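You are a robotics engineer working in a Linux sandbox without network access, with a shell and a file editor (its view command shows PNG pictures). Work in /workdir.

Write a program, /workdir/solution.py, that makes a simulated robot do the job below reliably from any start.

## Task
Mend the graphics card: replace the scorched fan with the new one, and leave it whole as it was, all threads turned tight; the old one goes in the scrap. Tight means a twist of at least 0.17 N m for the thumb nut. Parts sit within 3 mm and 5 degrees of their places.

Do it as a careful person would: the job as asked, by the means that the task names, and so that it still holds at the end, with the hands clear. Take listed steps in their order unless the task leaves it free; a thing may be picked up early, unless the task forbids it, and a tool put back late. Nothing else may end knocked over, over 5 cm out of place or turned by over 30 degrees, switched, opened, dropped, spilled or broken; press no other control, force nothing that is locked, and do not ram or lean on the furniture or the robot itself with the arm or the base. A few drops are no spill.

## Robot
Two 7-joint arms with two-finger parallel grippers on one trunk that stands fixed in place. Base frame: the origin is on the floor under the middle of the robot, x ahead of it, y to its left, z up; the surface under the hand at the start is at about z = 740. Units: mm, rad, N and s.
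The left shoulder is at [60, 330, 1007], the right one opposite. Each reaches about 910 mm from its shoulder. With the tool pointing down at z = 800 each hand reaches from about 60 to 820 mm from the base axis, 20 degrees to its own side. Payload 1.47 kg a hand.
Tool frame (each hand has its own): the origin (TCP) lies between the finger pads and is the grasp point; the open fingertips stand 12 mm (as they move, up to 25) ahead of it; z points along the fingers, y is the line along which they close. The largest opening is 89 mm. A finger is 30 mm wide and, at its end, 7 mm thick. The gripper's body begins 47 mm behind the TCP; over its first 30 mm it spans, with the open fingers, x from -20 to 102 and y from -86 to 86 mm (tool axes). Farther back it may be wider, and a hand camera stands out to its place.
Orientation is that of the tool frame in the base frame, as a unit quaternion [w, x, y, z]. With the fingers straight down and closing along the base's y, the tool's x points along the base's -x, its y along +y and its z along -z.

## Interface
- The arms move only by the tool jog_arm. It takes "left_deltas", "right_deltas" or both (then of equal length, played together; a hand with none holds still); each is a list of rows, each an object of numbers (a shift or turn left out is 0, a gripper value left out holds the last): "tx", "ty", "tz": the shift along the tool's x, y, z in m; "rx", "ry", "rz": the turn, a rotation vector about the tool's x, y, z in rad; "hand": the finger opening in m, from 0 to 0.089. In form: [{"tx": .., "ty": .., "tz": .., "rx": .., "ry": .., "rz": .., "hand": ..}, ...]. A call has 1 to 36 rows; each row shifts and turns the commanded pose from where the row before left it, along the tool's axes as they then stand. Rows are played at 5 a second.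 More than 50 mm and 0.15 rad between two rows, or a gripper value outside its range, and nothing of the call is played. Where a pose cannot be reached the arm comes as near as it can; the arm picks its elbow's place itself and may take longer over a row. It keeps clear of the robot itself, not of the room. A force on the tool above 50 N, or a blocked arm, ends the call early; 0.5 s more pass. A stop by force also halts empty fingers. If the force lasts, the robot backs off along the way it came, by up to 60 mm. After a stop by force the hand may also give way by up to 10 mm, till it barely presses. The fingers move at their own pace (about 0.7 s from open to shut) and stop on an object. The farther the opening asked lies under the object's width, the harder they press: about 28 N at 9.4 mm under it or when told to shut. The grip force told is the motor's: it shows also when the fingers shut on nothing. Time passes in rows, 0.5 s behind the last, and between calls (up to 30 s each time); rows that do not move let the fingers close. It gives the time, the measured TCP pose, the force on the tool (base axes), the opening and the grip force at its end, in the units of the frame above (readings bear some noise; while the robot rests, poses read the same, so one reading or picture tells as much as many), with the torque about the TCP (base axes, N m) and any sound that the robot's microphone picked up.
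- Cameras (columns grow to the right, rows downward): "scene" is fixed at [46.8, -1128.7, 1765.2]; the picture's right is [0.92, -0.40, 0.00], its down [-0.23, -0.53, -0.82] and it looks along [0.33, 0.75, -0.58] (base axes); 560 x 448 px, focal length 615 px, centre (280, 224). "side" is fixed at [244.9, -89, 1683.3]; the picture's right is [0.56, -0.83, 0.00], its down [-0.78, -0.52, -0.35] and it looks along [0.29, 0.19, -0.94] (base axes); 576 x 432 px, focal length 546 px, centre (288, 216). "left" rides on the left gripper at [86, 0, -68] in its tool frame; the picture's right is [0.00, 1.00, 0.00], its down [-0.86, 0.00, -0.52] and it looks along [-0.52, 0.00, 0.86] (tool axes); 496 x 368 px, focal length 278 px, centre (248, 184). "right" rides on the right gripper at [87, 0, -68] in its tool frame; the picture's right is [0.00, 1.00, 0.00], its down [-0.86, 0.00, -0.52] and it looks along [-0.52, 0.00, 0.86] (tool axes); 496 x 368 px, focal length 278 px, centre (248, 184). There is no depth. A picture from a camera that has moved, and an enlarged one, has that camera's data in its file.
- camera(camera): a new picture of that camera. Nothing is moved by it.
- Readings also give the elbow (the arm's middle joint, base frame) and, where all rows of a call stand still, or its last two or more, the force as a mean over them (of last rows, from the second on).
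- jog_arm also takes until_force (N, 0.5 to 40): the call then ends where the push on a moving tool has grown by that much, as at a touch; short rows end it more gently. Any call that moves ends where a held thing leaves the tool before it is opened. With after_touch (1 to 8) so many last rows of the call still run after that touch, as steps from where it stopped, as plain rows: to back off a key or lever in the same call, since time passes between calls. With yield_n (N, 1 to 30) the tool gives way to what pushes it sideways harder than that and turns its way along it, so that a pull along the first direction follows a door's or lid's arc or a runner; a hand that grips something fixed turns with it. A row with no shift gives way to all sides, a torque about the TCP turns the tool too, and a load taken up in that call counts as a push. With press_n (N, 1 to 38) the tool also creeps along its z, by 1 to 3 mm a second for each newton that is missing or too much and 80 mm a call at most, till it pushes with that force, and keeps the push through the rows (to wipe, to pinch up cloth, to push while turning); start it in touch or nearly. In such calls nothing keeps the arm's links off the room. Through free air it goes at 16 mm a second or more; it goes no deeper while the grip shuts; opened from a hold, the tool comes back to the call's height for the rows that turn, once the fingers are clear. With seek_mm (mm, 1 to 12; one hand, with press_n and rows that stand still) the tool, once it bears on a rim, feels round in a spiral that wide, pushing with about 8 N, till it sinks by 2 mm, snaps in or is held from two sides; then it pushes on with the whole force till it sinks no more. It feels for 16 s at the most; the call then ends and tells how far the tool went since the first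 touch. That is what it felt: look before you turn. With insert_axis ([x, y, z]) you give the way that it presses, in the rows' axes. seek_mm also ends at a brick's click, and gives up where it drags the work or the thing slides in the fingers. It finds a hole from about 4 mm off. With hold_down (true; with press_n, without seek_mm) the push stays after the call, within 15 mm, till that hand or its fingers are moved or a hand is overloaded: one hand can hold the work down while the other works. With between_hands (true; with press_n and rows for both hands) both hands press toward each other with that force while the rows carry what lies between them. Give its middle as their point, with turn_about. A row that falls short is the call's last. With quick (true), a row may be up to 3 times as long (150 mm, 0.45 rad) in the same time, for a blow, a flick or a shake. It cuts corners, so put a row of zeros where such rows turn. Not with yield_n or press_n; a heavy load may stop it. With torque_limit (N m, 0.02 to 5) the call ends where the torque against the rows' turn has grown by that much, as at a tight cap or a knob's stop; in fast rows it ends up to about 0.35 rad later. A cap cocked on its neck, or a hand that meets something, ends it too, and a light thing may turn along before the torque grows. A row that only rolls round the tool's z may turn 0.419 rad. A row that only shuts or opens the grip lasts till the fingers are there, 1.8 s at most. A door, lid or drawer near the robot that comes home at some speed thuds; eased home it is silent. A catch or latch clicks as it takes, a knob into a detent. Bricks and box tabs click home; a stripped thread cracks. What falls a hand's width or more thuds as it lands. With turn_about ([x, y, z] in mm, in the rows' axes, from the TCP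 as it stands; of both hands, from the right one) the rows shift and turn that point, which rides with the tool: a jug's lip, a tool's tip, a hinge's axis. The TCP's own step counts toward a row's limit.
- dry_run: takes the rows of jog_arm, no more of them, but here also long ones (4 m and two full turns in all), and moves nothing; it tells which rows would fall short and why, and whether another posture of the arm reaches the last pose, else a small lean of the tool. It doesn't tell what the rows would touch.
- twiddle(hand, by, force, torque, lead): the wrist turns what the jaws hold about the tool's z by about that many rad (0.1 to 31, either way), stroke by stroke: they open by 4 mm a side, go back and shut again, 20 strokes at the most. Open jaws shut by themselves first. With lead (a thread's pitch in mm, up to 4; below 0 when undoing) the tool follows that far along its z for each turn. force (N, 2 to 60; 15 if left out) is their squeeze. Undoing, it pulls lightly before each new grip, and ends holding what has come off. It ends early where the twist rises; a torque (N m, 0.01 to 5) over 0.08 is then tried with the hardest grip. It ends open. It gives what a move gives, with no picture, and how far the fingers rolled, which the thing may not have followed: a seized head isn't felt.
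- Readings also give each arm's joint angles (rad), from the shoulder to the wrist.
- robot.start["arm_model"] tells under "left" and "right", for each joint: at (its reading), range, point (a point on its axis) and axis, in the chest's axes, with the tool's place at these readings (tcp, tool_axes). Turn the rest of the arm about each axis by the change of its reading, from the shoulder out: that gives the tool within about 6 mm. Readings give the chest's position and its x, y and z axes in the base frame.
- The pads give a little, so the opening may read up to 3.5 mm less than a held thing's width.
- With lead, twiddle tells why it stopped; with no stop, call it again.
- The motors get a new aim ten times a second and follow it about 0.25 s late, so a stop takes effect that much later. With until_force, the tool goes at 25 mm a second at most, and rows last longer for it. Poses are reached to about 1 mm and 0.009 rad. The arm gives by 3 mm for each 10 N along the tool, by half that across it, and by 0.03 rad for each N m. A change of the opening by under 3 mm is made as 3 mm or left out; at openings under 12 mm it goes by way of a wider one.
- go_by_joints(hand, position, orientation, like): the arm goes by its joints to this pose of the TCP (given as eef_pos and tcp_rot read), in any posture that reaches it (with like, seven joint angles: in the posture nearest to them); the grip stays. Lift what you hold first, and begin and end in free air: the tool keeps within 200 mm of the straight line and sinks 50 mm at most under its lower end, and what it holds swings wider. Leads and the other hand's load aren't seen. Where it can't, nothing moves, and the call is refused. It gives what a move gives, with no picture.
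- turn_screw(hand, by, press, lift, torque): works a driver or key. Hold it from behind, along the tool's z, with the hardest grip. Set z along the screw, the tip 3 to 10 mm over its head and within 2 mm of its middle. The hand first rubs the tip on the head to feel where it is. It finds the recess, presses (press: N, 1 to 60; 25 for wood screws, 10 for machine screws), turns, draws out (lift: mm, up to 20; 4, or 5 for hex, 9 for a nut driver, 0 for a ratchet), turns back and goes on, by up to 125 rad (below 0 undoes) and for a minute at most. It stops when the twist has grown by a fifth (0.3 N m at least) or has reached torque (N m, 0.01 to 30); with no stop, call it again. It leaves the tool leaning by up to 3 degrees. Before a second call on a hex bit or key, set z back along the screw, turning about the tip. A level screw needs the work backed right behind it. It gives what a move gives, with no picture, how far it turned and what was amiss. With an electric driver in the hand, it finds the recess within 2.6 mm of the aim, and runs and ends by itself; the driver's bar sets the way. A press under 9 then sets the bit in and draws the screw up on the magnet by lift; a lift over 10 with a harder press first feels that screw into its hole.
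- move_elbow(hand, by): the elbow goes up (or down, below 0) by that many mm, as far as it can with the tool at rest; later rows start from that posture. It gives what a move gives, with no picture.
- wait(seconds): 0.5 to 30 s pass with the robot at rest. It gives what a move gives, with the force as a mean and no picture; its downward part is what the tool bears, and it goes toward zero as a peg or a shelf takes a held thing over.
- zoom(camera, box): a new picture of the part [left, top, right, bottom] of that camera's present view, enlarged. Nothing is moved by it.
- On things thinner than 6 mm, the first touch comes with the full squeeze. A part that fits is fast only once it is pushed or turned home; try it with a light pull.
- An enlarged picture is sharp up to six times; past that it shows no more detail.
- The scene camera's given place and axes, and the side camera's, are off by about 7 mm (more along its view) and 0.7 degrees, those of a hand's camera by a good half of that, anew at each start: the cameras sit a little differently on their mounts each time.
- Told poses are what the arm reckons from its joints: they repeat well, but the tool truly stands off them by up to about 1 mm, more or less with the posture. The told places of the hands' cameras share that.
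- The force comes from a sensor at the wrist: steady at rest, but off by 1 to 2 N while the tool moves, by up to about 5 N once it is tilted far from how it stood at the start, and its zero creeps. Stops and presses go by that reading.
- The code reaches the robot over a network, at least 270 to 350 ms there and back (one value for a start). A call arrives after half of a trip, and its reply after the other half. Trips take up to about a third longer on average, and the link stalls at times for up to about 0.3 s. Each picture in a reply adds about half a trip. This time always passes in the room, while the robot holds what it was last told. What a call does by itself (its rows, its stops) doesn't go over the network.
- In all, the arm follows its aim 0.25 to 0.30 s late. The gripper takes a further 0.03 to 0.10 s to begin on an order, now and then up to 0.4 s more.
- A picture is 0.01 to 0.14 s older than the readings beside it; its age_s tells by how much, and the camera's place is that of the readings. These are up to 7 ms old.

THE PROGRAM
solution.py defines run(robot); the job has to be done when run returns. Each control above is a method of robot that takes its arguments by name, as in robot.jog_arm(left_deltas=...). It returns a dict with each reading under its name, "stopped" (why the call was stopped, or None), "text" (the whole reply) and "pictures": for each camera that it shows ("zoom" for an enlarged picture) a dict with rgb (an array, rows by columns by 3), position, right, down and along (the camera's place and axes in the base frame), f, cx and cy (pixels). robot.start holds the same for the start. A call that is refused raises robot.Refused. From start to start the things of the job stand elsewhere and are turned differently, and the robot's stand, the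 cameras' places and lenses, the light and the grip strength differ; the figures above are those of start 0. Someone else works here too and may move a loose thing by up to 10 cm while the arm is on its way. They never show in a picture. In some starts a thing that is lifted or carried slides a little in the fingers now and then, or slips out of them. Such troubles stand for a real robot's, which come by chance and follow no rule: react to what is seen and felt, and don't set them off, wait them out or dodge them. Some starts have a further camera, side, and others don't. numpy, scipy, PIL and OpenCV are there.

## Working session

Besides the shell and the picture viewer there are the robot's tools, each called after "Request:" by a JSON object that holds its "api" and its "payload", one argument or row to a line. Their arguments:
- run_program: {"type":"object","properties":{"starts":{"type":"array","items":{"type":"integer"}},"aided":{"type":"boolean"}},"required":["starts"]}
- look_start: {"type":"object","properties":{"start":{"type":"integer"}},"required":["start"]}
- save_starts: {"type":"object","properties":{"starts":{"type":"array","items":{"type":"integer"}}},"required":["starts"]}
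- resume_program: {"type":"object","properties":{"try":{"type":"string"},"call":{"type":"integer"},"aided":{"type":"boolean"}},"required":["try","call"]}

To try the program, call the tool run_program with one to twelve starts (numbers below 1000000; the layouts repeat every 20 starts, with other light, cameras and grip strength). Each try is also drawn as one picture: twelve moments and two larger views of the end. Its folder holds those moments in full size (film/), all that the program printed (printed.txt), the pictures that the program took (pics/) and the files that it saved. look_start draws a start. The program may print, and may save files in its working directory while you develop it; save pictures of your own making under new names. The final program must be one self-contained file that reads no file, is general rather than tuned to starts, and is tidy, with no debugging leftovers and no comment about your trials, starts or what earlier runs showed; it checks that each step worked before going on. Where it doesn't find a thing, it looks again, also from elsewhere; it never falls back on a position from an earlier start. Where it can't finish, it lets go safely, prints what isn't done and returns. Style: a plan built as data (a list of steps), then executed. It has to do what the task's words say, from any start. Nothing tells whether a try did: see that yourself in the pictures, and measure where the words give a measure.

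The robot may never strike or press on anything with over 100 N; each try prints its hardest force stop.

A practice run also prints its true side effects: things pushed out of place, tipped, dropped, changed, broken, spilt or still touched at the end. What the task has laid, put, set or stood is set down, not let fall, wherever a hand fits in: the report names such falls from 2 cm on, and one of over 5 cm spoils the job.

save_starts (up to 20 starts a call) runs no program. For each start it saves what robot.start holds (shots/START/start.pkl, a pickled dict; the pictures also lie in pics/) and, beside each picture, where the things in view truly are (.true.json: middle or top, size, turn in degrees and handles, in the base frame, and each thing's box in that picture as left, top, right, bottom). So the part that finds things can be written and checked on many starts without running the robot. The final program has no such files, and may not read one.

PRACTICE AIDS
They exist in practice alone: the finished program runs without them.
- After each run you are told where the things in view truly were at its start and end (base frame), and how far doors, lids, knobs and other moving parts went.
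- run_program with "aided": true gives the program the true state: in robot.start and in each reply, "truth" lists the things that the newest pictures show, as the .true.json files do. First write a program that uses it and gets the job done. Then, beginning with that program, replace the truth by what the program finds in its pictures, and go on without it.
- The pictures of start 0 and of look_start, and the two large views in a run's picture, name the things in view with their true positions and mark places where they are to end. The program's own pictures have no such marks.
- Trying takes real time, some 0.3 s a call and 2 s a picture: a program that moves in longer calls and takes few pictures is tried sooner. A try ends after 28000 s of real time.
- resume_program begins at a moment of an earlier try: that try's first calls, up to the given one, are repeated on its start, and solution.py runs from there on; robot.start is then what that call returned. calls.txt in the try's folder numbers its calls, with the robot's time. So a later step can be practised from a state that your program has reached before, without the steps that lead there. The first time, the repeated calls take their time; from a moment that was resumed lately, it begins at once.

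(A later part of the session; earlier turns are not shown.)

```bash
cd /workdir/dev; cat p4_map.py p5_arm.py
```

```text
# ---------------------------------------------------------------- the table from above

CELL = 2.0
GRID = np.dstack(np.meshgrid(np.arange(200.0, 1000.0, CELL), np.arange(-380.0, 700.0, CELL), indexing='ij'))


def surfaces(view):
    """For each surface, a picture that is 1 where it shows, -1 where it does not and 0 where the view is barred."""
    smooth = cv2.GaussianBlur(view.rgb, (0, 0), 1.0) + 0.03
    light = smooth[..., 1]
    red, blue = np.log(smooth[..., 0] / light), np.log(smooth[..., 2] / light)
    shows = {'wood': (abs(red) < 0.075) & (blue > -0.2) & (blue < 0.12) & (light > 0.25),
             'red': (red > 0.33) & (blue > -0.1),
             'yellow': (blue < -0.4) & (red < 0.33) & (light > 0.45),
             'grey': (blue > 0.12) & (red < 0.05) & (light > 0.3),
             'black': (smooth[..., 0] < 0.48) & (blue > 0.03) & (red < 0.2),
             'brown': (red > 0.075) & (red < 0.4) & (blue < 0.1) & (blue > -0.6) & (light < 1.1)}
    sharp, window = cv2.GaussianBlur(view.rgb[..., 1], (0, 0), 0.6) + 0.03, np.ones((5, 5), np.uint8)
    shows['smooth grey'] = shows['grey'] & (cv2.dilate(sharp, window) < 1.16 * cv2.erode(sharp, window))
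    return {name: (2 * where.astype(np.float32) - 1) * view.clear for name, where in shows.items()}


def from_above(views, z):
    """For each surface, a layer per view of the plane at z."""
    layers = {}
    points = np.dstack([GRID, np.full(GRID.shape[:2], z)])
    for view in views:
        pixels = view.project(points)
        for name, shows in surfaces(view).items():
            layers.setdefault(name, []).append(view.sample(shows, pixels))
    return {name: np.array(layer) for name, layer in layers.items()}


def stencil(region, yaw, reach):
    offsets = np.arange(-reach, reach + 1) * CELL
    x, y = np.meshgrid(offsets, offsets, indexing='ij')
    return region(x * math.cos(yaw) + y * math.sin(yaw), y * math.cos(yaw) - x * math.sin(yaw))


def cells_of(region, pose):
    local = (GRID - pose[:2, 3]) @ level(0, 0, 0, yaw_of(pose))[:2, :2]
    return region(local[..., 0], local[..., 1])


def match(look, views, z, bias=0.0, yaw_near=0.0):
    """The likeliest pose of a part that stands on the plane at z, and its score from -1 to 1."""
    layers = from_above(views, z + look.height)
    shown = {name: layers[name].sum(0) / np.maximum(1, abs(layers[name]).sum(0)) for name, *_ in look.regions}
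    best = (-np.inf, None, None)
    for yaw in np.arange(0, look.symmetry, 0.07) if look.symmetry else [0.0]:
        kernels = {}
        for name, sign, region in look.regions:
            inside = stencil(region, yaw, 75).astype(np.float32)
            kernels[name] = kernels.get(name, 0) + sign * inside / inside.sum() / len(look.regions)
        score = sum(cv2.filter2D(shown[name], -1, kernel, borderType=cv2.BORDER_CONSTANT)
                    for name, kernel in kernels.items())
        merit = cv2.GaussianBlur(score, (0, 0), 1.0) + bias
        cell = np.unravel_index(merit.argmax(), merit.shape)
        if merit[cell] > best[0]:
            turn = yaw_near + (wrapped(yaw - yaw_near, look.symmetry) if look.symmetry else 0.0)
            best = merit[cell], level(*GRID[cell], z, turn), float(score[cell])
    return best[1:]


def match_in_space(look, views, guess, table):
    """The likeliest pose near guess of a part that may lie on other things, and its score from -1 to 1."""
    points, pictures = [], []
    for name, sign, region in look.regions:
        inside = CELL * (np.argwhere(stencil(region, 0.0, 75)) - 75)
        chosen = inside[np.random.default_rng(0).choice(len(inside), 120)]
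        points.append(np.c_[chosen, np.zeros(120)] @ upright(guess)[:3, :3].T)
        pictures.append([sign * cv2.GaussianBlur(surfaces(view)[name], (0, 0), 2.0) for view in views])

    def mismatch(values):
        turns = Rotation.from_rotvec(values[3:].T).as_matrix().transpose(0, 2, 1)
        return -np.mean([view.sample(picture, view.project(spots @ turns + values[:3].T[:, None])).mean(1)
                         for spots, shown in zip(points, pictures) for view, picture in zip(views, shown)], axis=0)

    x, y, twist = *guess[:2, 3], 0.4 if look.symmetry else 0.001
    bounds = [(x - 25, x + 25), (y - 25, y + 25), (table + look.height - 5, table + look.height + CARD_TOP),
              (-0.6, 0.6), (-0.6, 0.6), (-twist, twist)]
    best = differential_evolution(mismatch, bounds, popsize=25, maxiter=70, tol=0.002, seed=0, polish=False,
                                  vectorized=True, updating='deferred')
    return moved(*best.x[:3], turn=best.x[3:]) @ level(0, 0, -look.height, yaw_of(guess)), -best.fun


def nut_in_space(views, guess, table, floor):
    """The pose of a nut near guess, from its outline and its bore, and how strongly these show."""
    def ring(radius, *heights):
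        return np.vstack([circle(radius, z, DARK, ALWAYS, 16).points for z in heights])

    head, boss, bores = ring(12, 5.7, 16), ring(6.7, 0, 5.7), (ring(2.9, 0), ring(2.9, 16))
    patch = np.dstack(np.meshgrid(np.arange(128) / 2, np.arange(128) / 2))
    corners = [view.project(apply(guess, NUT_MIDDLE)) - 32 for view in views]
    darks = []
    for view, corner in zip(views, corners):
        shade = np.log(0.05 + np.maximum(0, view.sample(view.rgb[..., 0], patch + corner, cv2.INTER_CUBIC)))
        fine, coarse, broad = (cv2.GaussianBlur(shade, (0, 0), blur) for blur in (1.5, 3, 16))
        darks.append((coarse - fine + 0.1 * (broad - fine)) * view.sample(view.clear, patch + corner))

    def lying(x, y, z, heading, tilt):
        pose = level(x, y, 0, heading) @ moved(turn=(0, tilt, 0)) @ moved(z=-NUT_MIDDLE[2])
        return raised(pose, z - apply(pose, np.vstack([head, boss]))[:, 2].min())

    def mismatch(values):
        pose, total = lying(*values), 0.0
        for view, corner, dark in zip(views, corners, darks):
            bore = bores[int(pose[:3, 2] @ (view.told[:3, 3] - pose[:3, 3]) > 0)]
            weights = np.zeros(dark.shape, np.uint8)
            for solid, weight in ((head, 1), (boss, 1), (bore, 3)):
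                pixels = np.int32(32 * (view.project(apply(pose, solid)) - corner))
                cv2.fillConvexPoly(weights, cv2.convexHull(pixels), weight, shift=4)
            total -= (dark * weights).sum()
        return total / len(views)

    def best(heights, tilts):
        bounds = [(value - 12, value + 12) for value in guess[:2, 3]] + [heights, (-4, 4), tilts]
        found = differential_evolution(mismatch, bounds, maxiter=60, tol=0.003, seed=0, polish=False)
        LOG('   nut', round(-found.fun), np.round(found.x[:3], 1), np.round(np.degrees(found.x[3:])))
        return lying(*found.x), -found.fun

    resting = max((best((floor, floor), (tilt, tilt)) for tilt in NUT_RESTS), key=lambda found: found[1])
    propped = best((table, table + CARD_TOP), (0, math.pi))
    return propped if propped[1] > 1.12 * resting[1] else resting


def distance_to(cells):
    return cv2.distanceTransform((~cells).astype(np.uint8), cv2.DIST_L2, 5) * CELL


def bare_wood(views, z):
    wood = (from_above(views, z)['wood'].max(0) > 0.3).astype(np.uint8)
    wood = cv2.morphologyEx(wood, cv2.MORPH_OPEN, np.ones((3, 3), np.uint8))
    wood = cv2.morphologyEx(wood, cv2.MORPH_CLOSE, np.ones((5, 5), np.uint8))
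    count, labels, stats, _ = cv2.connectedComponentsWithStats(wood)
    if count < 2:
        raise Setback('the table is not in view')
    return labels == 1 + stats[1:, cv2.CC_STAT_AREA].argmax()


class Room:
    """The tall things round the work: the wall at the table's left edge, and the leaflets that lean away."""
    HAND = np.vstack([box_corners((-20, 20), (-86, 86), (-47,)), box_corners((102,), (-35, 35), (-47,))])
    LEAN = 0.45

    def __init__(self, wood, table):
        self.table = table
        self.front, self.wall = np.percentile(GRID[wood][:, 0], 0.5), np.percentile(GRID[wood][:, 1], 99.7)
        wide = (distance_to(wood) > 75) & (GRID[..., 0] > self.front + 140)
        tall = distance_to(wide) <= 75
        self.gap = distance_to(tall) - distance_to(~tall)
        self.off_table = (self.gap < 6) | (GRID[..., 0] < self.front) | (GRID[..., 1] > self.wall)

    def clearance(self, tool):
        corners = apply(tool, self.HAND)
        cells = np.clip(((corners[:, :2] - GRID[0, 0]) / CELL).astype(int), 0, np.array(self.gap.shape) - 1)
        behind = self.gap[cells[:, 0], cells[:, 1]] + self.LEAN * (corners[:, 2] - self.table)
        return float(min(behind.min(), self.wall - corners[:, 1].max()))


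# ---------------------------------------------------------------- the arm

TIP = 24.5      # the fingertips, ahead of the TCP
ROW_KEYS = ('tx', 'ty', 'tz', 'rx', 'ry', 'rz')


def pose_in(reply, hand):
    w, x, y, z = reply[hand + '_tcp_rot']
    return moved(*reply[hand + '_eef_pos'], turn=Rotation.from_quat([x, y, z, w]).as_rotvec())


def blend(a, b, share):
    shift, turn = between(a, b)
    return a @ moved(*(share * shift), turn=share * turn)


def step_of(row):
    values = np.array([row.get(key, 0.0) for key in ROW_KEYS])
    return moved(*(1000 * values[:3]), turn=values[3:])


def rows_between(a, b, pace):
    """Rows for a straight move at pace mm a row. The robot keeps four decimals, so each makes up for the last."""
    shift, turn = between(a, b)
    count = max(1, math.ceil(np.linalg.norm(shift) / pace), math.ceil(np.linalg.norm(turn) / 0.14))
    rows, reached = [], a
    for done in range(count):
        shift, turn = between(reached, blend(a, b, (done + 1) / count))
        rows.append(dict(zip(ROW_KEYS, np.r_[shift / 1000, turn].round(4).tolist())))
        reached = reached @ step_of(rows[-1])
    return rows


def grip_row(opening):
    return {'hand': opening / 1000}


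class Arm:
    """The left arm. `aim` is the pose it was told, from which rows count; `at` is the pose it reads."""
    ELBOW_LEAN = 0.45       # the elbow is kept leaning in, away from the wall
    NEAREST = 215.0         # how near the wrist can come to the shoulder and to the chest
    POSTURES = {1: (1.4, 0.45, -1.0, 2.2, 0.4, 0.8, 0.0), -1: (-1.0, -0.5, 1.0, 2.2, 0.4, 0.8, 0.0)}

    def __init__(self, robot):
        self.robot = robot
        self.model = {key: np.array(value) for key, value in robot.start['arm_model']['left'].items()}
        self.chest = np.array(robot.start['chest position'], float)
        points = self.model['point']
        self.shoulder = points[0] + self.chest
        tool_axis = self.model['tool_axes'][2]
        self.hand_length = float((self.model['tcp'] - points[5]) @ tool_axis)
        self.reach = (np.linalg.norm(points[3] - points[1]) + np.linalg.norm(points[5] - points[3])
                      + np.linalg.norm(np.cross(points[6] - points[5], tool_axis)))
        self.note(robot.start)
        self.aim = self.at

    def note(self, reply):
        self.reply = reply
        self.at = pose_in(reply, 'left')
        self.width = reply['left_grip_width']
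        self.joints = np.array(reply['left_joint angles'])

    def call(self, control, **arguments):
        try:
            reply = getattr(self.robot, control)(**arguments)
        except self.robot.Refused as refusal:
            raise Setback(f'{control} was refused: {refusal}') from refusal
        if 'left_eef_pos' in reply:
            self.note(reply)
        return reply

    def spare_reach(self, tool):
        wrist = apply(tool, (0, 0, -self.hand_length))
        stretch = np.linalg.norm(wrist - self.shoulder)
        return float(min(self.reach - stretch, stretch - self.NEAREST, wrist[0] - self.chest[0] - self.NEAREST))

    def forward(self, joints):
        """The tool's pose and the elbow's axis at these joint angles."""
        chain, axes = moved(*self.chest), []
        for point, axis, change in zip(self.model['point'], self.model['axis'], joints - self.model['at']):
            axes.append(chain[:3, :3] @ axis)
            joint = moved(turn=axis * change)
            joint[:3, 3] = point - joint[:3, :3] @ point
            chain = chain @ joint
        tool = moved(*self.model['tcp'])
        tool[:3, :3] = self.model['tool_axes'].T
        return chain @ tool, axes[3]

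    def solve(self, goal, branch):
        seed = np.array(self.POSTURES[branch])
        low, high = self.model['range'].T + [[0.05], [-0.05]]
        low[1], high[1] = (0.1, high[1]) if branch > 0 else (low[1], -0.1)

        def misses(joints):
            tool, elbow_axis = self.forward(joints)
            shift, turn = between(goal, tool)
            return np.r_[shift, 200 * turn, 20 * (elbow_axis[2] - self.ELBOW_LEAN), 0.1 * (joints - seed)]

        return least_squares(misses, seed, bounds=(low, high), max_nfev=60).x

    def fly(self, goal, floor=None, branch=1):
        """Goes by the joints, in shorter hops where the TCP would sink under floor."""
        joints = self.solve(goal, branch)
        if floor is not None and apart(self.aim, goal) > 40 and any(
                self.forward(self.joints + share * (joints - self.joints))[0][2, 3] < floor for share in (0.3, 0.5, 0.7)):
            self.fly(blend(self.aim, goal, 0.5), floor)
            self.fly(goal, floor)
            return
        x, y, z, w = Rotation.from_matrix(goal[:3, :3]).as_quat().tolist()
        reply = self.call('go_by_joints', hand='left', position=goal[:3, 3].tolist(),
                          orientation=[w, x, y, z], like=joints.tolist())
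        self.aim = self.at if reply['stopped'] else goal
        if reply['stopped']:
            raise Setback(f"the arm was stopped: {reply['stopped']}")

    def play(self, rows, **options):
        """Plays rows; tells whether they were stopped."""
        for first in range(0, len(rows), 36):
            batch = rows[first:first + 36]
            stopped = self.call('jog_arm', left_deltas=batch, **options)['stopped']
            for row in batch:
                self.aim = self.aim @ step_of(row)
            give = 6 + 0.5 * np.linalg.norm(self.reply['left_wrist_force'])
            if stopped or np.linalg.norm(self.aim[:3, 3] - self.at[:3, 3]) > give:
                self.aim = self.at
                return True
        return False

    def glide(self, goal, pace=25.0):
        if self.play(rows_between(self.aim, goal, pace)):
            raise Setback(f"the arm did not get there: {self.reply['stopped']}")

    def feel(self, goal, pace, force=2.5):
        """Moves toward goal till it touches something; tells whether it did."""
        start = self.aim
        touched = self.play(rows_between(start, goal, pace), until_force=force)
        if touched:
            way = goal[:3, 3] - start[:3, 3]
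            self.aim = blend(start, goal, float((self.at[:3, 3] - start[:3, 3]) @ way / (way @ way)))
        return touched

    def set_opening(self, opening):
        self.play([grip_row(opening), {}])

    def twist(self):
        return self.reply['left_ft_torque'][2]

    def lift_force(self):
        return self.reply.get('left_mean force', self.reply['left_wrist_force'])[2]
```

```bash
cd /workdir/dev; sed -n 1,420p p6_job.py
```

```text
# ---------------------------------------------------------------- the job

TABLE = 740.0
HOME, INWARD = (520, 260), (480, -60)
OVERVIEWS = [HOME, (620, 140), (490, -10)]
FURTHER_OVERVIEWS = [(600, -130), (400, 100), (410, 330), (640, 330)]
CLOSE_LOOKS = [(-100, 55, 150), (-25, 0, 150), (-100, -55, 150)]
CALIBRATION_VIEWS = [(-0.3, 230, -10), (-1.6, 150, 20), (-0.3, 112, 35), (1.0, 150, 20)]    # heading, height, back
PITCHES = np.arange(0.0, 0.46, 0.05)
STEEPEST = 0.96     # the most the hand can lean over the table
PROBES = [(0, 0), (1, 0), (-1, 0), (0, 1), (0, -1), (1, 1), (-1, -1), (1, -1), (-1, 1), (2, 0), (-2, 0), (0, 2), (0, -2)]
STROKE = 0.415      # the fingers may turn a nut this far each way before they meet the shroud's grip
FREE_STROKES = 42   # so many strokes leave a nut short of the shroud
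TIGHT, FIRM = 0.2, 0.24     # N m: the least twist that will do, and the twist to stop at
PUSH = 4.0          # a push this deep presses the card on the table, so that it does not turn along
TIGHTEN, UNDO = 1, -1
HAND_BODY = np.vstack([box_corners((-25, 40, 105), (-88, -44, 0, 44, 88), (-42,)),
                       box_corners((-60,), (-40, 0, 40), (-110, -150, -190))])


class Part:
    """A part of the card. `place` is 'card', 'table', 'hand', 'tray' or 'lost'."""

    def __init__(self, name, kind, seat, place):
        self.name, self.kind, self.seat, self.place = name, kind, seat, place
        self.at = None


class Job:
    def __init__(self, robot):
        self.arm = Arm(robot)
        self.table, self.mount = TABLE, np.zeros(6)
        self.chance = np.random.default_rng(0)
        self.wood = self.room = self.free = self.card = self.tray = self.held = self.hold = None
        self.parts = {part.name: part for part in (
            Part('near nut', NUT, moved(0, -STUD_AT, NUT_SEAT), 'card'),
            Part('far nut', NUT, moved(0, STUD_AT, NUT_SEAT), 'card'),
            Part('shroud', SHROUD, moved(0, 0, SHROUD_SEAT), 'card'),
            Part('old fan', OLD_FAN, None, 'card'),
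            Part('new fan', NEW_FAN, None, 'lost'))}

    def on_card(self, name):
        return self.parts[name].place == 'card'

    def seat_of(self, part):
        return self.card @ part.seat

    # ------------------------------------------------------------ moving about

    def rise(self):
        """Goes straight up till the fingertips, and what they hold, are higher than the card."""
        below = TIP + 5
        if self.held:
            underside = apply(self.arm.aim @ self.hold, self.held.kind.edges.points * (1, 1, 0))
            below = max(TIP, self.arm.aim[2, 3] - underside[:, 2].min())
        height = self.table + CARD_TOP + 5 + below
        if self.arm.aim[2, 3] < height - 1:
            self.arm.glide(raised(self.arm.aim, height - self.arm.aim[2, 3]), 10)
        return height

    def travel(self, goal):
        """Goes up, across and down; a nut, which would roll if it fell, is carried slowly."""
        height = self.rise()
        above = raised(goal, max(0.0, height - goal[2, 3]))
        if self.held and self.held.kind is NUT:
            self.arm.glide(above, 14)
        else:
            self.arm.fly(above, floor=height - 3)
        if goal[2, 3] < height - 1:
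            self.arm.glide(goal, 10)

    def unease(self, tool):
        """Zero where the hand has room and reach to spare, more where it has not."""
        return max(0.0, 20 - self.room.clearance(tool)) + 2 * max(0.0, 20 - self.arm.spare_reach(tool))

    def crowding(self, tool, kind):
        """How deep the hand, opened for a part, would be in the table or in the card."""
        sides = (kind.opening / 2, kind.opening / 2 + 10)
        fingers = box_corners((-16, 0, 16), (*sides, *np.negative(sides)), (TIP,))
        points = apply(np.linalg.inv(self.card) @ tool, np.vstack([fingers, HAND_BODY]))
        points[:, :2] = abs(points[:, :2])
        solids = ((np.inf, np.inf, 0), (110, 56, NUT_SEAT if self.on_card('shroud') else 38), (12, 56, CARD_TOP))
        return sum(max(0.0, (solid - points).min(1).max()) for solid in solids)

    @staticmethod
    def grasp(kind, at, heading, pitch=0.0):
        """The tool's pose for holding a part."""
        behind = min(8.0, 30 * pitch)
        z = kind.tips + (15 - behind) * math.sin(pitch)
        return at @ pointing(0, 0, z, heading - yaw_of(at), pitch) @ moved(behind, 0, -TIP)

    @staticmethod
    def across(at):
        """The heading at which the fingers close along the card or the shroud."""
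        return wrapped(yaw_of(at) + math.pi / 2)

    def best_heading(self, kind, at, pitch=0.0):
        """The easiest way to turn the hand for a part, and what it costs."""
        away = math.atan2(at[1, 3] - self.arm.shoulder[1], at[0, 3] - self.arm.shoulder[0]) + 0.1
        headings = away + np.arange(-2.0, 1.9, 0.2) if kind.round else [self.across(at)]
        return min((self.unease(self.grasp(kind, at, heading, pitch)) + 4 * abs(heading - away), heading)
                   for heading in headings)[::-1]

    def best_pitch(self, kind, *places):
        """The least lean of the hand with which it gets to a part in all these places."""
        return min(PITCHES, key=lambda pitch: 40 * pitch + sum(self.best_heading(kind, at, pitch)[1] for at in places))

    # ------------------------------------------------------------ looking

    def view(self):
        picture = self.arm.call('camera', camera='left')['pictures']['left']
        if self.wood is None:
            self.wood = wood_colour(np.asarray(picture['rgb'], np.float32))
        return View(picture, self.arm.at, self.arm.width, self.wood, self.mount)

    def close_view(self, whole, point, size):
        """An enlarged picture of size mm round a point."""
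        middle = whole.project(point) + 0.5
        half = whole.f * size / 2 / np.linalg.norm(point - whole.camera()[:3, 3])
        box = [int(round(v)) for v in (*(middle - half), *(middle + half))]
        picture = self.arm.call('zoom', camera='left', box=box)['pictures']['zoom']
        return View(picture, self.arm.at, self.arm.width, self.wood, self.mount)

    def view_from(self, tool, up, back):
        """Looks from above a working pose and a little back from it, so that the camera sees it steeply."""
        heading = yaw_of(tool)
        self.travel(shifted(tool, (-back * math.cos(heading), -back * math.sin(heading), up)))
        if self.held:
            self.check_width(self.held)
        return self.view()

    def overview(self, x, y):
        return pointing(x, y, self.table + 320, 0.0, 0.5)

    def look_at(self, at, offset):
        """A pose for looking at a place; the hand swings round that, or shifts inward, to gain room and reach."""
        inward = np.array([*(np.mean(OVERVIEWS, axis=0) - at[:2, 3]), 0.0])

        def tool(swing, share):
            return shifted(moved(*at[:2, 3], self.table, (0, swing, 0)) @ pointing(*offset, 0.0, 0.5), share * inward)

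        return tool(*min(itertools.product(np.arange(-0.2, 0.55, 0.1), np.arange(0, 1, 0.04)),
                         key=lambda way: self.unease(tool(*way)) + 10 * abs(way[0]) + 30 * way[1]))

    def views_from(self, tools):
        self.rise()
        if self.arm.width > 1:
            self.arm.set_opening(0)
        return [self.view_from(tool, 0, 0) for tool in tools]

    def past_held(self, view):
        """The view without what the held part covers."""
        top = self.held.kind.edges.points * (1.03, 1.03, 1)
        view.hide(apply(self.arm.at @ self.hold, np.vstack([top, top * (1, 1, 0)])))
        return view

    def spot_card(self, views):
        look, height = (SHROUD_LOOK, SHROUD_SEAT) if self.on_card('shroud') else (BARE_CARD_LOOK, 0.0)
        yaw = -math.pi / 2 if self.card is None else yaw_of(self.card)
        at, score = match(look, views, self.table + height, 0.0, yaw)
        LOG('spot card', np.round(at[:2, 3]), round(math.degrees(yaw_of(at))), round(score, 2))
        if score < 0.55:
            return False
        self.card = raised(at, -height)
        if self.parts['old fan'].seat is None:
            brown = from_above(views, self.table + FAN_SEAT + 10)['brown'].sum(0)
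            scorched = max((-FAN_AT, FAN_AT), key=lambda x: brown[cells_of(disc(34, x), self.card)].mean())
            self.parts['old fan'].seat = self.parts['new fan'].seat = moved(scorched, 0, FAN_SEAT)
        return True

    def spot_tray(self, views):
        at, score = match(TRAY_LOOK, views, self.table)
        LOG('spot tray', np.round(at[:2, 3]), round(math.degrees(yaw_of(at))), round(score, 2))
        if score > 0.6:
            self.tray = at
        return score > 0.6

    def survey(self):
        """Looks over the table for the card, the tray and bare wood; from more places if one is missing."""
        views = []
        for places in (OVERVIEWS, FURTHER_OVERVIEWS):
            views += self.views_from([self.overview(*place) for place in places])
            if self.spot_card(views) and self.spot_tray(views):
                self.free = bare_wood(views, self.table)
                return
        raise Setback('the card or the tray is nowhere to be seen')

    def look_alikes(self, part):
        """The cells of the table where a likeness of a part is not that part."""
        cells = self.room.off_table.copy()
        for other in self.parts.values():
            if other is not part and other.kind is part.kind and other.place != 'lost':
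                cells |= cells_of(disc(16), other.at if other.place == 'table' else self.seat_of(other))
        if part.kind is NUT and self.parts['shroud'].place in ('card', 'table'):
            cells |= cells_of(oblong(16, 44), self.card if self.on_card('shroud') else self.parts['shroud'].at)
        if part.kind is NEW_FAN:
            cells |= cells_of(disc(18, -part.seat[0, 3]), self.card)
        return cells

    def floor_under(self, at):
        """The height of the shroud, the tray's floor or the table, whichever a nut seen there lies on."""
        if at[2, 3] > self.table + 24:
            return self.table + NUT_SEAT
        return self.table + TRAY_FLOOR * (abs(between(self.tray, at)[0][:2]).max() < 60)

    def inspect(self, part, near):
        """Looks closely from three sides how a part lies near a place; gives its pose, if it is there."""
        kind = part.kind
        views = self.views_from([self.look_at(near, offset) for offset in CLOSE_LOOKS])
        bias = -2.0 * self.look_alikes(part) - np.linalg.norm(GRID - near[:2, 3], axis=2) / 500
        guesses = [match(kind.look, views, self.table + z, bias, yaw_of(near)) for z in (0, 16, 32, 48)]
        guess = max(guesses, key=lambda found: found[1])[0]
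        if kind is NUT:
            at, strength = nut_in_space(views, guess, self.table, self.floor_under(guess))
            LOG('inspect', part.name, np.round(guess[:3, 3]), np.round(apply(at, NUT_MIDDLE), 1), round(math.degrees(tilt_of(at)), 1), round(strength), round(max(g[1] for g in guesses), 2))
            return at if strength > 170 else None
        at, score = match_in_space(kind.look, views, guess, self.table)
        flat = fit(kind.close_edges, views, guesses[0][0], kind.freedom(FLAT), 6)
        top = level(*apply(at, (0, 0, kind.look.height)), yaw_of(at))
        leaning = [top @ moved(turn=(tilt * math.cos(way), tilt * math.sin(way), 0)) @ moved(z=-kind.look.height)
                   for tilt in ((0.25, 0.6) if kind.round else ()) for way in np.arange(0, 6.2, 0.785)]
        askew = best_fit(kind.close_edges, views, [at, upright(at), guess] + leaning, kind.freedom(LOOSE), 6)
        LOG('inspect', part.name, np.round(guess[:3, 3]), np.round(at[:3, 3], 1), round(math.degrees(tilt_of(at)), 1), round(score, 2), 'flat', round(flat.support, 2), flat.count, 'askew', np.round(askew.pose[:3, 3], 1), round(math.degrees(tilt_of(askew.pose)), 1), round(askew.support, 2), askew.count)
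        found = flat if flat.count > 0.9 * askew.count else askew
        return found.pose if score > 0.45 and found.support > 0.3 else None

    def find(self, part):
        """Looks for a part where it was last, then wherever the table shows something like it."""
        views, ruled_out = [], self.look_alikes(part)
        last = level(*np.mean(OVERVIEWS, axis=0), 0.0) if part.at is None else part.at
        far = np.maximum(0.0, np.linalg.norm(GRID - last[:2, 3], axis=2) - 200) / 600
        for places in ([] if part.at is None else [None]) + [OVERVIEWS, FURTHER_OVERVIEWS, [], []]:
            near = last
            if places is not None:
                views += self.views_from([self.overview(*place) for place in places])
                near = max((match(part.kind.look, views, self.table + z, -2.0 * ruled_out - far, yaw_of(last))
                            for z in (0, 40)), key=lambda found: found[1])[0]
                ruled_out |= cells_of(disc(30), near)
            at = self.inspect(part, near)
            if at is not None and not (cells_of(disc(2), at) & self.look_alikes(part)).any():
                return at
        raise Setback(f'the {part.name} is nowhere to be seen')

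    def card_edges(self):
        if self.on_card('shroud'):
            return placed(SHROUD_EDGES, moved(z=SHROUD_SEAT))
        there = BARE_FAN_EDGES if self.on_card('new fan') else HUB_EDGES if self.on_card('old fan') else STUB_EDGES
        seat = self.parts['old fan'].seat
        return joined(placed(there, seat), placed(BARE_FAN_EDGES, level(0, 0, 0, math.pi) @ seat))

    @staticmethod
    def measure(what, shape, view, guesses, freedom, reach):
        found = best_fit(shape, [view], guesses, freedom, reach)
        LOG('measure', what, np.round(found.pose[:3, 3], 2), round(math.degrees(yaw_of(found.pose)), 2), 'd', np.round(found.pose[:3, 3] - guesses[0][:3, 3], 2), round(found.support, 2), found.count)
        if found.support < 0.5 or found.count < 12:
            raise Setback(f'the {what} is not where it was')
        return found.pose

    def measure_card(self, view):
        guesses = [self.card @ moved(x) for x in (0, -7, 7)]
        self.card = self.measure('card', self.card_edges(), view, guesses, FLAT, 6)

    def measure_part(self, part, view, guess, reach):
        return self.measure(part.name, part.kind.edges, view, [guess], part.kind.freedom(FLAT), reach)

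    def measure_hold(self, view):
        """Finds how the held part lies in the fingers now."""
        kind, guess = self.held.kind, self.arm.at @ self.hold
        if kind is NUT:
            view = self.close_view(view, apply(guess, (0, 0, 9)), 50)
        found = best_fit(kind.close_edges, [view], [raised(guess, z) for z in (0, -4, -8, 3)], kind.freedom(LEVEL), 4)
        LOG('in hand', self.held.name, 'level', np.round((np.linalg.inv(self.arm.at) @ found.pose)[:3, 3], 2), np.round(found.pose[:3, 3] - guess[:3, 3], 2), round(found.support, 2), found.count)
        if kind is not NUT:
            tilted = fit(kind.close_edges, [view], found.pose, kind.freedom(LOOSE), 4)
            LOG('in hand', self.held.name, 'loose', np.round((np.linalg.inv(self.arm.at) @ tilted.pose)[:3, 3], 2), np.round(np.degrees(between(guess, tilted.pose)[1]), 1), round(tilted.support, 2), tilted.count)
            found = tilted if tilted.count > 1.08 * found.count else found
        if found.support < 0.5 or tilt_of(found.pose) > 0.2:
            raise Setback(f'the {self.held.name} slid in the fingers')
        self.hold = np.linalg.inv(self.arm.at) @ found.pose

    # ------------------------------------------------------------ handling

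    def grips(self, part):
        least, most = part.kind.width
        return least < self.arm.width < most

    def check_width(self, part):
        if not self.grips(part):
            raise Setback(f'the {part.name} is not in the fingers')

    def reach_down(self, tool, what):
        self.arm.glide(raised(tool, 24), 12)
        if self.arm.feel(tool, 4, 4) and self.arm.at[2, 3] > tool[2, 3] + 2.5:
            raise Setback(f'the fingers met something on the way to the {what}')

    def take(self, part, at, tool):
        self.reach_down(tool, part.name)
        self.close_on(part, at)

    def close_on(self, part, at):
        """Closes the fingers on a part, and notes how it lies in them."""
        self.arm.set_opening(0)
        self.check_width(part)
        self.held, self.hold, part.place = part, np.linalg.inv(self.arm.at) @ at, 'hand'
        LOG('hold', part.name, np.round(self.hold[:3, 3], 2), self.arm.width)

    def pick_up(self, part, bound_for):
        """Takes a part from the table, with a lean of the hand that also suits the place it is bound for."""
        pitch = self.best_pitch(part.kind, part.at, bound_for)
        heading = self.best_heading(part.kind, part.at, pitch)[0]
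        self.rise()
        self.arm.set_opening(part.kind.opening)
        view = self.view_from(self.grasp(part.kind, part.at, heading, pitch), 70, 30)
        part.place = 'lost'
        part.at = self.measure_part(part, view, part.at, 10)
        heading = heading if part.kind.round else self.across(part.at)
        self.take(part, part.at, self.grasp(part.kind, part.at, heading, pitch))

    def lift_off(self, by, else_left):
        """Draws the held part straight up; if it is caught, it is put back and left."""
        start = self.arm.aim
        caught = self.arm.feel(raised(start, by), 2.5, 6)
        self.check_width(self.held)
        if caught:
            self.arm.feel(start, 2.5)
            raise Setback(f'the {self.let_go(else_left).name} does not come off')

    def tool_for(self, at, heading=None):
        """The tool's pose that brings the held part to a pose; a round part is turned to suit the hand."""
        tool = at @ np.linalg.inv(self.hold)
        if not self.held.kind.round:
            return tool
        if heading is None:
            heading = self.best_heading(self.held.kind, at, math.pi - tilt_of(tool))[0]
        return at @ level(0, 0, 0, heading - yaw_of(tool)) @ np.linalg.inv(self.hold)

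    def let_go(self, place):
        part, self.held = self.held, None
        part.at, part.place = upright(self.arm.at @ self.hold), place
        self.arm.set_opening(part.kind.opening)
        return part

    def set_down(self, tool, place):
        """Carries the held part over a pose, lowers it till it stands, and lets go."""
        self.travel(raised(tool, self.rise() - tool[2, 3]))
        self.arm.feel(raised(tool, 15), 5, 4)
        self.check_width(self.held)
        touched = self.arm.feel(raised(tool, -12), 1.5)
        if touched and self.arm.at[2, 3] > tool[2, 3] + 4:
            touched = self.arm.feel(raised(tool, -12), 1.2)
        LOG('set down', self.held.name, np.round(tool[:2, 3]), touched, round(self.arm.at[2, 3] - tool[2, 3], 2))
        self.check_width(self.held)
        if not touched or self.arm.at[2, 3] > tool[2, 3] + 12:
            self.free &= ~cells_of(disc(50), tool)
            raise Setback(f'the {self.held.name} did not come to stand')
        self.let_go(place)

    def free_spot(self, kind, near, keep_clear=False, pitch=0.0):
        """The nearest place on bare table where a part can be laid and taken up again."""
        free = self.free & ~cells_of(oblong(225, 130), self.card) & ~cells_of(oblong(135, 135), self.tray) & ~np.array(keep_clear)
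        for part in self.parts.values():
            if part.place == 'table':
                free &= ~cells_of(part.kind.footprint(), part.at)
        best = (np.inf, None)
        headings = (0.0, 0.4, 0.8) if pitch else (-0.3,) if kind.round else np.arange(-1.6, 1.65, 0.2)
        for margin in (18, 8):
            for heading in headings:
                shape = stencil(kind.footprint(margin), heading - math.pi / 2, 75).astype(np.float32)
                fits = cv2.filter2D(free.astype(np.float32), -1, shape, borderType=cv2.BORDER_CONSTANT) > shape.sum() - 0.5
                spots = GRID[::4, ::4][fits[::4, ::4]]
                costs = np.linalg.norm(spots - near[:2, 3], axis=1) + np.maximum(0, self.room.front + 80 - spots[:, 0])
                costs += 10 * (18 - margin) + (0 if kind.round else 30 * abs(heading - self.across(self.card)))
                for index in np.argsort(costs):
                    if costs[index] >= best[0]:
                        break
                    at = level(*spots[index], self.table, heading - math.pi / 2)
                    tool = self.grasp(kind, at, heading, pitch)
                    cost = costs[index] + 10 * self.unease(tool) + (30 * self.crowding(tool, kind) if pitch else 0)
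                    if cost < best[0]:
                        best = cost, at
        if best[1] is None:
            raise Setback('there is no room on the table')
        return best[1]

    def park(self, keep_clear=False):
        """Sets the held part down on bare table."""
        part = self.held
        if part.kind is NUT and tilt_of(self.arm.aim @ self.hold) > 0.3:
            self.turn_over()
            return
        self.set_down(self.tool_for(self.free_spot(part.kind, self.arm.aim, keep_clear)), 'table')
        part.at[2, 3] = self.table

    @staticmethod
    def righting(hold):
        """The least tilt to which the hand's lean can bring a nut so held, and that lean."""
        return min((tilt_of(pointing(0, 0, 0, 0, pitch) @ hold), pitch) for pitch in np.linspace(0.01, STEEPEST, 12))

    def turn_over(self):
        """Sets a tilted nut down with the hand leaning, so that it comes upright or nearer to that."""
        pitch = self.righting(self.hold)[1]
        spot = self.free_spot(NUT, self.arm.aim, pitch=pitch)
        tool = pointing(0, 0, 0, self.across(spot), pitch)
        tool = shifted(tool, apply(spot, NUT_MIDDLE) - apply(tool @ self.hold, NUT_MIDDLE))
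        LOG('turn over', np.round(np.degrees(self.righting(self.hold))), np.round(spot[:2, 3]), round(self.across(spot), 1))
        height = self.rise()
        self.arm.fly(raised(tool, height + 10 - tool[2, 3]), floor=height - 3)
        self.set_down(tool, 'lost')

    def aim_at_seat(self, part):
        """Looks at the held part and at its place on the card; gives the tool's pose that joins them."""
        fitting = part.kind.fitting
        tool = self.tool_for(self.seat_of(part), self.across(self.card) + STROKE if part.kind is NUT else None)
        view = self.view_from(tool, fitting.up, fitting.back)
        self.measure_hold(view)
        self.measure_card(self.past_held(view))
        seat = self.seat_of(part)
        if fitting.pin:
            seat = level(*seat[:3, 3], yaw_of(tool))
            close = self.close_view(view, apply(seat, (0, 0, 7)), 40)
```

```bash
cd /workdir/dev; sed -n 421,820p p6_job.py
```

```text
            seat = self.measure(f'pin for the {part.name}', fitting.pin, close, [seat], part.kind.freedom(FLAT), 3)
        return self.tool_for(raised(seat, fitting.rest), yaw_of(tool))

    def probe(self, part, tool, offsets):
        """Lowers the held part at each of these offsets in turn; tells whether it went over its pin."""
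        fitting = part.kind.fitting
        hover = fitting.depth + 3
        self.arm.glide(raised(tool, self.arm.aim[2, 3] - tool[2, 3]), 12)
        for x, y in offsets:
            goal = shifted(tool, fitting.spacing * apply(level(0, 0, 0, yaw_of(tool)), (x, y, 0)))
            self.arm.glide(raised(goal, hover), 6)
            self.check_width(part)
            touched = self.arm.feel(raised(goal, -3), fitting.pace)
            short = self.arm.at[2, 3] - goal[2, 3]
            LOG('probe', part.name, (x, y), touched, round(short, 2), np.round(self.arm.at[:2, 3] - goal[:2, 3], 2), self.arm.reply['left_wrist_force'])
            self.check_width(part)
            if not touched:
                raise Setback(f'there is nothing under the {part.name}')
            if short < 0.3 * fitting.depth:
                return True
            hover = max(hover, short + 3)
            self.arm.glide(raised(self.arm.aim, hover - short), 4)
        return False

    def put_on_card(self, part):
        self.pick_up(part, self.seat_of(part))
        if not any(self.probe(part, self.aim_at_seat(part), PROBES[:count]) for count in (1, 5, len(PROBES))):
            raise Setback(f'the {part.name} does not go on')
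        self.let_go('card')

    def lies_in_seat(self, part):
        """Looks whether the new fan or the shroud lies flat in its place on the card."""
        pitch = self.best_pitch(part.kind, self.seat_of(part))
        part.place = 'card'
        view = self.view_from(self.grasp(part.kind, self.seat_of(part), self.across(self.card), pitch), 60, 25)
        try:
            self.measure_card(view)
            shape = SHROUD_EDGES if part.kind is SHROUD else BARE_FAN_EDGES
            at = self.measure(part.name, shape, view, [self.seat_of(part)], part.kind.freedom(LOOSE), 4)
        except Setback:
            return False
        LOG('seat', part.name, np.round(between(self.seat_of(part), at)[0], 2), round(math.degrees(tilt_of(at)), 2))
        return np.linalg.norm(between(self.seat_of(part), at)[0]) < 2.5 and tilt_of(at) < 0.06

    def touch_top(self, at):
        """How far above the card's top the shut fingertips meet something there."""
        tool = pointing(at[0, 3], at[1, 3], self.table + CARD_TOP + TIP, self.across(self.card))
        self.travel(raised(tool, 15))
        self.arm.set_opening(0)
        if not self.arm.feel(raised(tool, -12), 1.0):
            raise Setback('the fingertips met nothing')
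        LOG('touch', round(self.arm.at[2, 3] - tool[2, 3], 2), self.arm.reply['left_wrist_force'])
        return self.arm.at[2, 3] - tool[2, 3]

    # ------------------------------------------------------------ threads

    def round_nut(self, stud, way):
        """The tool's pose with the fingers round a nut on its stud, at the start of a stroke."""
        height = self.table + NUT_SEAT + TIP + (6.5 if way == TIGHTEN else 8.5)
        return pointing(stud[0, 3], stud[1, 3], height, self.across(self.card) + way * STROKE)

    def go_to_nut(self, nut, way):
        """Looks where a nut stands on the card, and brings the open fingers down round it."""
        self.rise()
        self.arm.set_opening(30)
        view = self.view_from(self.grasp(NUT, self.seat_of(nut), self.across(self.card)), 35, 38)
        self.measure_card(view)
        stud = self.measure_part(nut, view, self.seat_of(nut), 4)
        self.reach_down(self.round_nut(stud, way), nut.name)
        return stud

    @staticmethod
    def stroke(way, push=0.0):
        """Rows that grip the nut, push by that many mm and turn it, and rows that let go and turn back."""
        down, up = ([{'tz': push / 1000}], [{'tz': -push / 1000}]) if push else ([], [])
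        return ([grip_row(0)] + down + [{'rz': way * STROKE}] * 2 + [{}],
                [grip_row(30)] + up + [{'rz': -way * STROKE}] * 2 + [{}])

    def spin(self, way, strokes, push=0.0):
        forth, back = self.stroke(way, push)
        at_once = 36 // len(forth + back)
        for done in range(0, strokes, at_once):
            if self.arm.play((forth + back) * min(at_once, strokes - done)):
                raise Setback('the fingers were stopped at the nut')

    def on_thread(self, nut, way):
        """Makes one stroke and pulls lightly; if the thread does not hold the nut, the fingers keep it."""
        forth, back = self.stroke(way)
        self.arm.play(forth + [{}] * 3)
        self.check_width(nut)
        self.arm.play([{}] * 3)
        before = self.arm.lift_force()
        self.arm.play([{'tz': -0.002}, {}, {}, {}, {}])
        pull = before - self.arm.lift_force()
        LOG('pull', round(pull, 2), self.arm.width, np.round(self.arm.at[:3, 3] - self.arm.aim[:3, 3], 2), 'grip', self.arm.reply['left_finger_force'])
        self.arm.play([{'tz': 0.002}] + (back if pull > 1.4 else []))
        return pull > 1.4

    def take_from_stud(self, nut, stud):
        self.held, nut.place = nut, 'hand'
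        self.hold = np.linalg.inv(self.arm.at) @ raised(stud, THREAD_TOP - NUT_SEAT)
        self.lift_off(13, 'card')

    def put_on_stud(self, nut):
        self.put_on_card(nut)
        stud = level(*nut.at[:2, 3], self.table + NUT_SEAT)
        self.arm.glide(self.round_nut(stud, TIGHTEN), 4)
        return stud

    def spin_on(self, nut, stud):
        """Turns a nut till the thread takes it, and on till it is nearly down."""
        for done in (7, 14, 21):
            self.spin(TIGHTEN, 6, 0.6)
            if self.on_thread(nut, TIGHTEN):
                self.spin(TIGHTEN, FREE_STROKES - done, 0.6)
                return
            self.arm.play(self.stroke(TIGHTEN)[1])
        self.arm.set_opening(0)
        self.take_from_stud(nut, stud)
        raise Setback(f'the {nut.name} does not take the thread')

    def turn_tight(self, nut, stud):
        """One stroke in small steps, reading the twist after each; tells whether it rose to TIGHT."""
        self.arm.set_opening(30)
        self.arm.glide(self.round_nut(stud, TIGHTEN), 4)
        idle = self.arm.twist()
        self.arm.play([grip_row(0), {}, {'tz': PUSH / 1000}])
        self.check_width(nut)
        twists, most = [0.0, 0.0], 0.0
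        while len(twists) < 20 and most < FIRM:
            self.arm.play([{'rz': STROKE / 9}])
            twists.append(self.arm.twist() - idle)
            most = max(most, np.mean(twists[-3:]))
        LOG('twists', np.round(twists[2:], 2), self.arm.reply['left_wrist_force'], self.arm.width)
        self.arm.play([grip_row(30), {'tz': -PUSH / 1000}, {}])
        return most >= TIGHT

    def run_down(self, nut):
        """Turns a nut on, watching the twist; tells whether a dozen strokes made it tight."""
        stud = self.go_to_nut(nut, TIGHTEN)
        forth, back = self.stroke(TIGHTEN, PUSH)
        for _ in range(12):
            stopped = self.arm.play(forth, torque_limit=0.1)
            self.check_width(nut)
            if not stopped:
                self.arm.play(back)
            elif self.turn_tight(nut, stud):
                LOG('ran down', _)
                return True
            else:
                self.arm.glide(self.round_nut(stud, TIGHTEN), 4)
        return False

    # ------------------------------------------------------------ the steps

    def get_ready(self):
        start = pose_in(self.arm.reply, 'right')
        rows = rows_between(start, shifted(start, np.array([380, -330, self.table + 310]) - start[:3, 3]), 40)
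        if self.arm.call('jog_arm', right_deltas=rows)['stopped']:
            raise Setback('the right arm was stopped')
        self.arm.set_opening(0)
        # The shoulder changes its posture with the hand well inward, where the elbow stays clear of the wall.
        self.arm.fly(self.overview(*INWARD), branch=1 if self.arm.joints[1] > 0 else -1)
        self.arm.fly(self.overview(*INWARD))

    def map_room(self):
        self.survey()
        self.room = Room(self.free, self.table)

    def draw_card_nearer(self):
        """Slides the card by the shroud's grip, if the hand has too little reach or room at its nuts."""
        def unease(card):
            return max(self.unease(pointing(*apply(card, (0, y, CARD_TOP + TIP)), self.across(card) + swing))
                       for y in (-STUD_AT, STUD_AT) for swing in (-STROKE, STROKE))

        def cost(shift):
            swept = np.any([cells_of(oblong(226, 124), shifted(self.card, share * shift)) for share in (0.5, 1)], axis=0)
            blocked = swept & ~self.free & ~cells_of(oblong(260, 160), self.card)
            return np.linalg.norm(shift) + 5 * unease(shifted(self.card, shift)) + blocked.sum()

        LOG('card unease', round(unease(self.card), 1))
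        if unease(self.card) < 12:
            return
        shift = min((length * np.array([math.cos(angle), math.sin(angle), 0.0])
                     for length in range(10, 160, 10) for angle in np.arange(1.6, 4.7, 0.3)), key=cost)
        shroud = self.parts['shroud']
        pitch = min(0.35, self.best_pitch(SHROUD, self.seat_of(shroud)))
        self.rise()
        self.arm.set_opening(48)
        view = self.view_from(self.grasp(SHROUD, self.seat_of(shroud), self.across(self.card), pitch), 120, 10)
        if not self.spot_card([view]):
            raise Setback('the card is not where it was')
        tool = self.grasp(SHROUD, raised(self.seat_of(shroud), 2), self.across(self.card), pitch)
        self.reach_down(tool, shroud.name)
        self.arm.set_opening(0)
        self.check_width(shroud)
        LOG('drag', np.round(shift), pitch)
        self.arm.feel(shifted(tool, shift), 4, 12)
        self.card = shifted(self.card, (*(self.arm.aim - tool)[:2, 3], 0.0))
        self.arm.set_opening(SHROUD.opening)
        if unease(self.card) > 36:
            raise Setback('the card is out of reach')

    def calibrate(self):
        """Finds the hand camera's true place from views of the shroud, and the table's height by touch."""
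        views = self.views_from([pointing(*self.card[:2, 3], self.table + height, heading) @ moved(-back)
                                 for heading, height, back in CALIBRATION_VIEWS])
        if not self.spot_card(views):
            raise Setback('the card is not where it was')
        for touched in (False, True):
            found = fit(self.card_edges(), views, self.card, FLAT, 12, (5, 5, 8, 3, 3, 3))
            LOG('calib', np.round(found.mount, 2), np.round(found.pose[:3, 3], 2), round(found.support, 2))
            if found.support < 0.55:
                raise Setback('the views of the card do not agree')
            self.card = found.pose
            if not touched:
                higher = self.touch_top(self.card)
                if abs(higher) > 8:
                    raise Setback("the fingertips missed the shroud's grip")
                self.card, self.table = raised(self.card, higher), self.table + higher
        self.mount = found.mount

    def take_off_nut(self, name):
        nut = self.parts[name]
        if nut.place != 'card':
            return
        self.draw_card_nearer()
        for_shroud = cells_of(SHROUD.footprint(6), self.free_spot(SHROUD, self.card))
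        stud = self.go_to_nut(nut, UNDO)
        self.spin(UNDO, 2, PUSH)
        if self.on_thread(nut, UNDO):
            self.spin(UNDO, 47)
            for _ in range(8):
                if not self.on_thread(nut, UNDO):
                    break
                self.spin(UNDO, 2)
            else:
                raise Setback(f'the {name} does not come loose')
        self.take_from_stud(nut, stud)
        self.park(for_shroud)

    def take_off_shroud(self):
        shroud = self.parts['shroud']
        if shroud.place != 'card':
            return
        self.draw_card_nearer()
        self.rise()
        self.arm.set_opening(SHROUD.opening)
        self.measure_card(self.view_from(self.grasp(SHROUD, self.seat_of(shroud), self.across(self.card)), 60, 20))
        self.take(shroud, self.seat_of(shroud), self.grasp(SHROUD, self.seat_of(shroud), self.across(self.card)))
        self.lift_off(36, 'card')
        self.park()

    def take_off_fan(self, fan, bound_for):
        pitch = self.best_pitch(fan.kind, self.seat_of(fan), bound_for)
        heading = self.best_heading(fan.kind, self.seat_of(fan), pitch)[0]
        self.rise()
        self.arm.set_opening(fan.kind.opening)
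        self.measure_card(self.view_from(self.grasp(fan.kind, raised(self.card, FAN_SEAT), self.across(self.card), pitch), 70, 20))
        tool = self.grasp(fan.kind, self.seat_of(fan), heading, pitch)
        self.travel(raised(tool, 36))
        self.take(fan, self.seat_of(fan), tool)
        self.lift_off(14, 'card')

    def look_into_tray(self):
        """Tells whether the scorched fan lies in the tray."""
        views = self.views_from([self.look_at(self.tray, (-70, 0, 170))])
        if not self.spot_tray(views):
            raise Setback('the tray is not where it was')
        at, score = match(SCRAPPED_FAN_LOOK, views, self.table + TRAY_FLOOR)
        LOG('fan in tray', np.round(between(self.tray, at)[0]), round(score, 2))
        return score > 0.5 and abs(between(self.tray, at)[0][:2]).max() < 20

    def scrap_old_fan(self):
        fan = self.parts['old fan']
        if fan.place != 'tray':
            self.look_into_tray()
            (self.take_off_fan if fan.place == 'card' else self.pick_up)(fan, self.tray)
            self.set_down(self.tool_for(raised(self.tray, TRAY_FLOOR)), 'tray')
        if not self.look_into_tray():
            fan.place = 'lost'
            raise Setback('the scorched fan does not lie in the tray')

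    def fit_part(self, name):
        part = self.parts[name]
        if part.place != 'card':
            self.put_on_card(part)
        if not self.lies_in_seat(part):
            part.place = 'lost'
            raise Setback(f'the {name} does not lie in its place')

    def refit_nut(self, name):
        nut = self.parts[name]
        self.draw_card_nearer()
        if nut.place != 'card':
            self.spin_on(nut, self.put_on_stud(nut))
        if not any(self.run_down(nut) for _ in range(5)):
            raise Setback(f'the {name} does not get tight')
        stud = self.go_to_nut(nut, TIGHTEN)
        if not self.turn_tight(nut, stud):
            raise Setback(f'the {name} does not stay tight')
        if abs(self.touch_top(stud)) > 1.5:
            raise Setback(f'the {name} is not down on the shroud')

    def withdraw(self):
        self.travel(self.overview(*HOME))

    # ------------------------------------------------------------ when something went wrong

    def empty_hand(self):
        self.arm.play([{}])
        if self.held and not self.grips(self.held):
            part, self.held = self.held, None
            part.at, part.place = upright(self.arm.at @ self.hold), 'lost'
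        if self.held:
            self.park()
        else:
            self.arm.set_opening(min(self.arm.width + 6, 89))
        self.rise()

    def ways_to_take(self, part):
        """Tool poses for taking a part that lies askew, each with what speaks against it."""
        kind, at = part.kind, part.at
        if kind is not NUT:
            for heading in np.arange(0, math.tau, 0.3) if kind.round else self.across(at) + np.array([0, math.pi]):
                for pitch in (0.0, 0.2, 0.4):
                    tool = self.grasp(kind, at, heading, pitch)
                    yield 30 * (math.pi - tilt_of(tool)) + 15 * pitch, tool
            return
        middle, floor = apply(at, NUT_MIDDLE), self.floor_under(at)
        for heading in math.atan2(at[1, 2], at[0, 2]) + np.arange(24) * math.tau / 24:
            for pitch, aside in ((0.0, 2), (-0.26, 2), (0.0, 9), (0.0, -9)):
                tool = pointing(*middle, heading, pitch) @ moved(aside, 0, 5 - TIP)
                tool = raised(tool, max(0.0, floor + 1 - apply(tool, (15, 0, TIP))[2]))
                yield 40 * self.righting(np.linalg.inv(tool) @ at)[0] + abs(aside - 2) - 20 * pitch, tool

    def take_up(self, part):
        """Takes a part that lies askew, or on something, and lays it on the table. No two tries are quite alike."""
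        def cost(way):
            drawback, tool = way
            return (drawback + self.unease(tool) + 10 * self.crowding(tool, part.kind)
                    + abs(yaw_of(tool)) + self.chance.uniform(0, 8))

        tool = min(self.ways_to_take(part), key=cost)[1]
        LOG('take up', np.round(tool[:3, 3]), np.round(np.degrees([yaw_of(tool), math.pi - tilt_of(tool)])), round(self.unease(tool)), round(self.crowding(tool, part.kind), 1))
        self.arm.set_opening(part.kind.opening + 6)
        self.travel(tool @ moved(z=-45))
        if self.arm.feel(tool, 3, 3):
            self.arm.glide(self.arm.aim @ moved(z=-1))
        self.close_on(part, part.at)
        self.lift_off(30, 'lost')
        self.park()

    def set_right(self, part):
        """Finds a lost part, and lays it on the table till it is seen to lie flat there, or in its place."""
        for _ in range(6):
            part.place = 'lost'
            at = part.at = self.find(part)
            if tilt_of(at) < 0.05 and abs(at[2, 3] - self.table) < 2:
                part.place = 'table'
                return
            if part.kind is OLD_FAN and tilt_of(at) < 0.08 and abs(between(self.tray, at)[0]).max() < 20:
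                part.place = 'tray'
                return
            near_seat = part.name in ('new fan', 'shroud') and np.linalg.norm(between(self.seat_of(part), at)[0]) < 8
            if near_seat and self.lies_in_seat(part):
                return
            part.place = 'lost'
            self.take_up(part)
        raise Setback(f'the {part.name} does not come to lie flat')

    def find_lost_parts(self):
        for part in self.parts.values():
            if part.place == 'lost' and self.room:
                self.set_right(part)

    def recover(self):
        """Empties the hand, sets right what fell or was moved, and looks over the table again."""
        self.empty_hand()
        self.find_lost_parts()
        self.survey()

    def give_up(self):
        """Lowers what is held till it rests on something, lets go and takes the hand away."""
        if self.held and self.grips(self.held):
            self.arm.feel(raised(self.arm.aim, self.table + TIP - self.arm.aim[2, 3]), 3)
            self.let_go('lost')
        self.empty_hand()
        self.withdraw()
```

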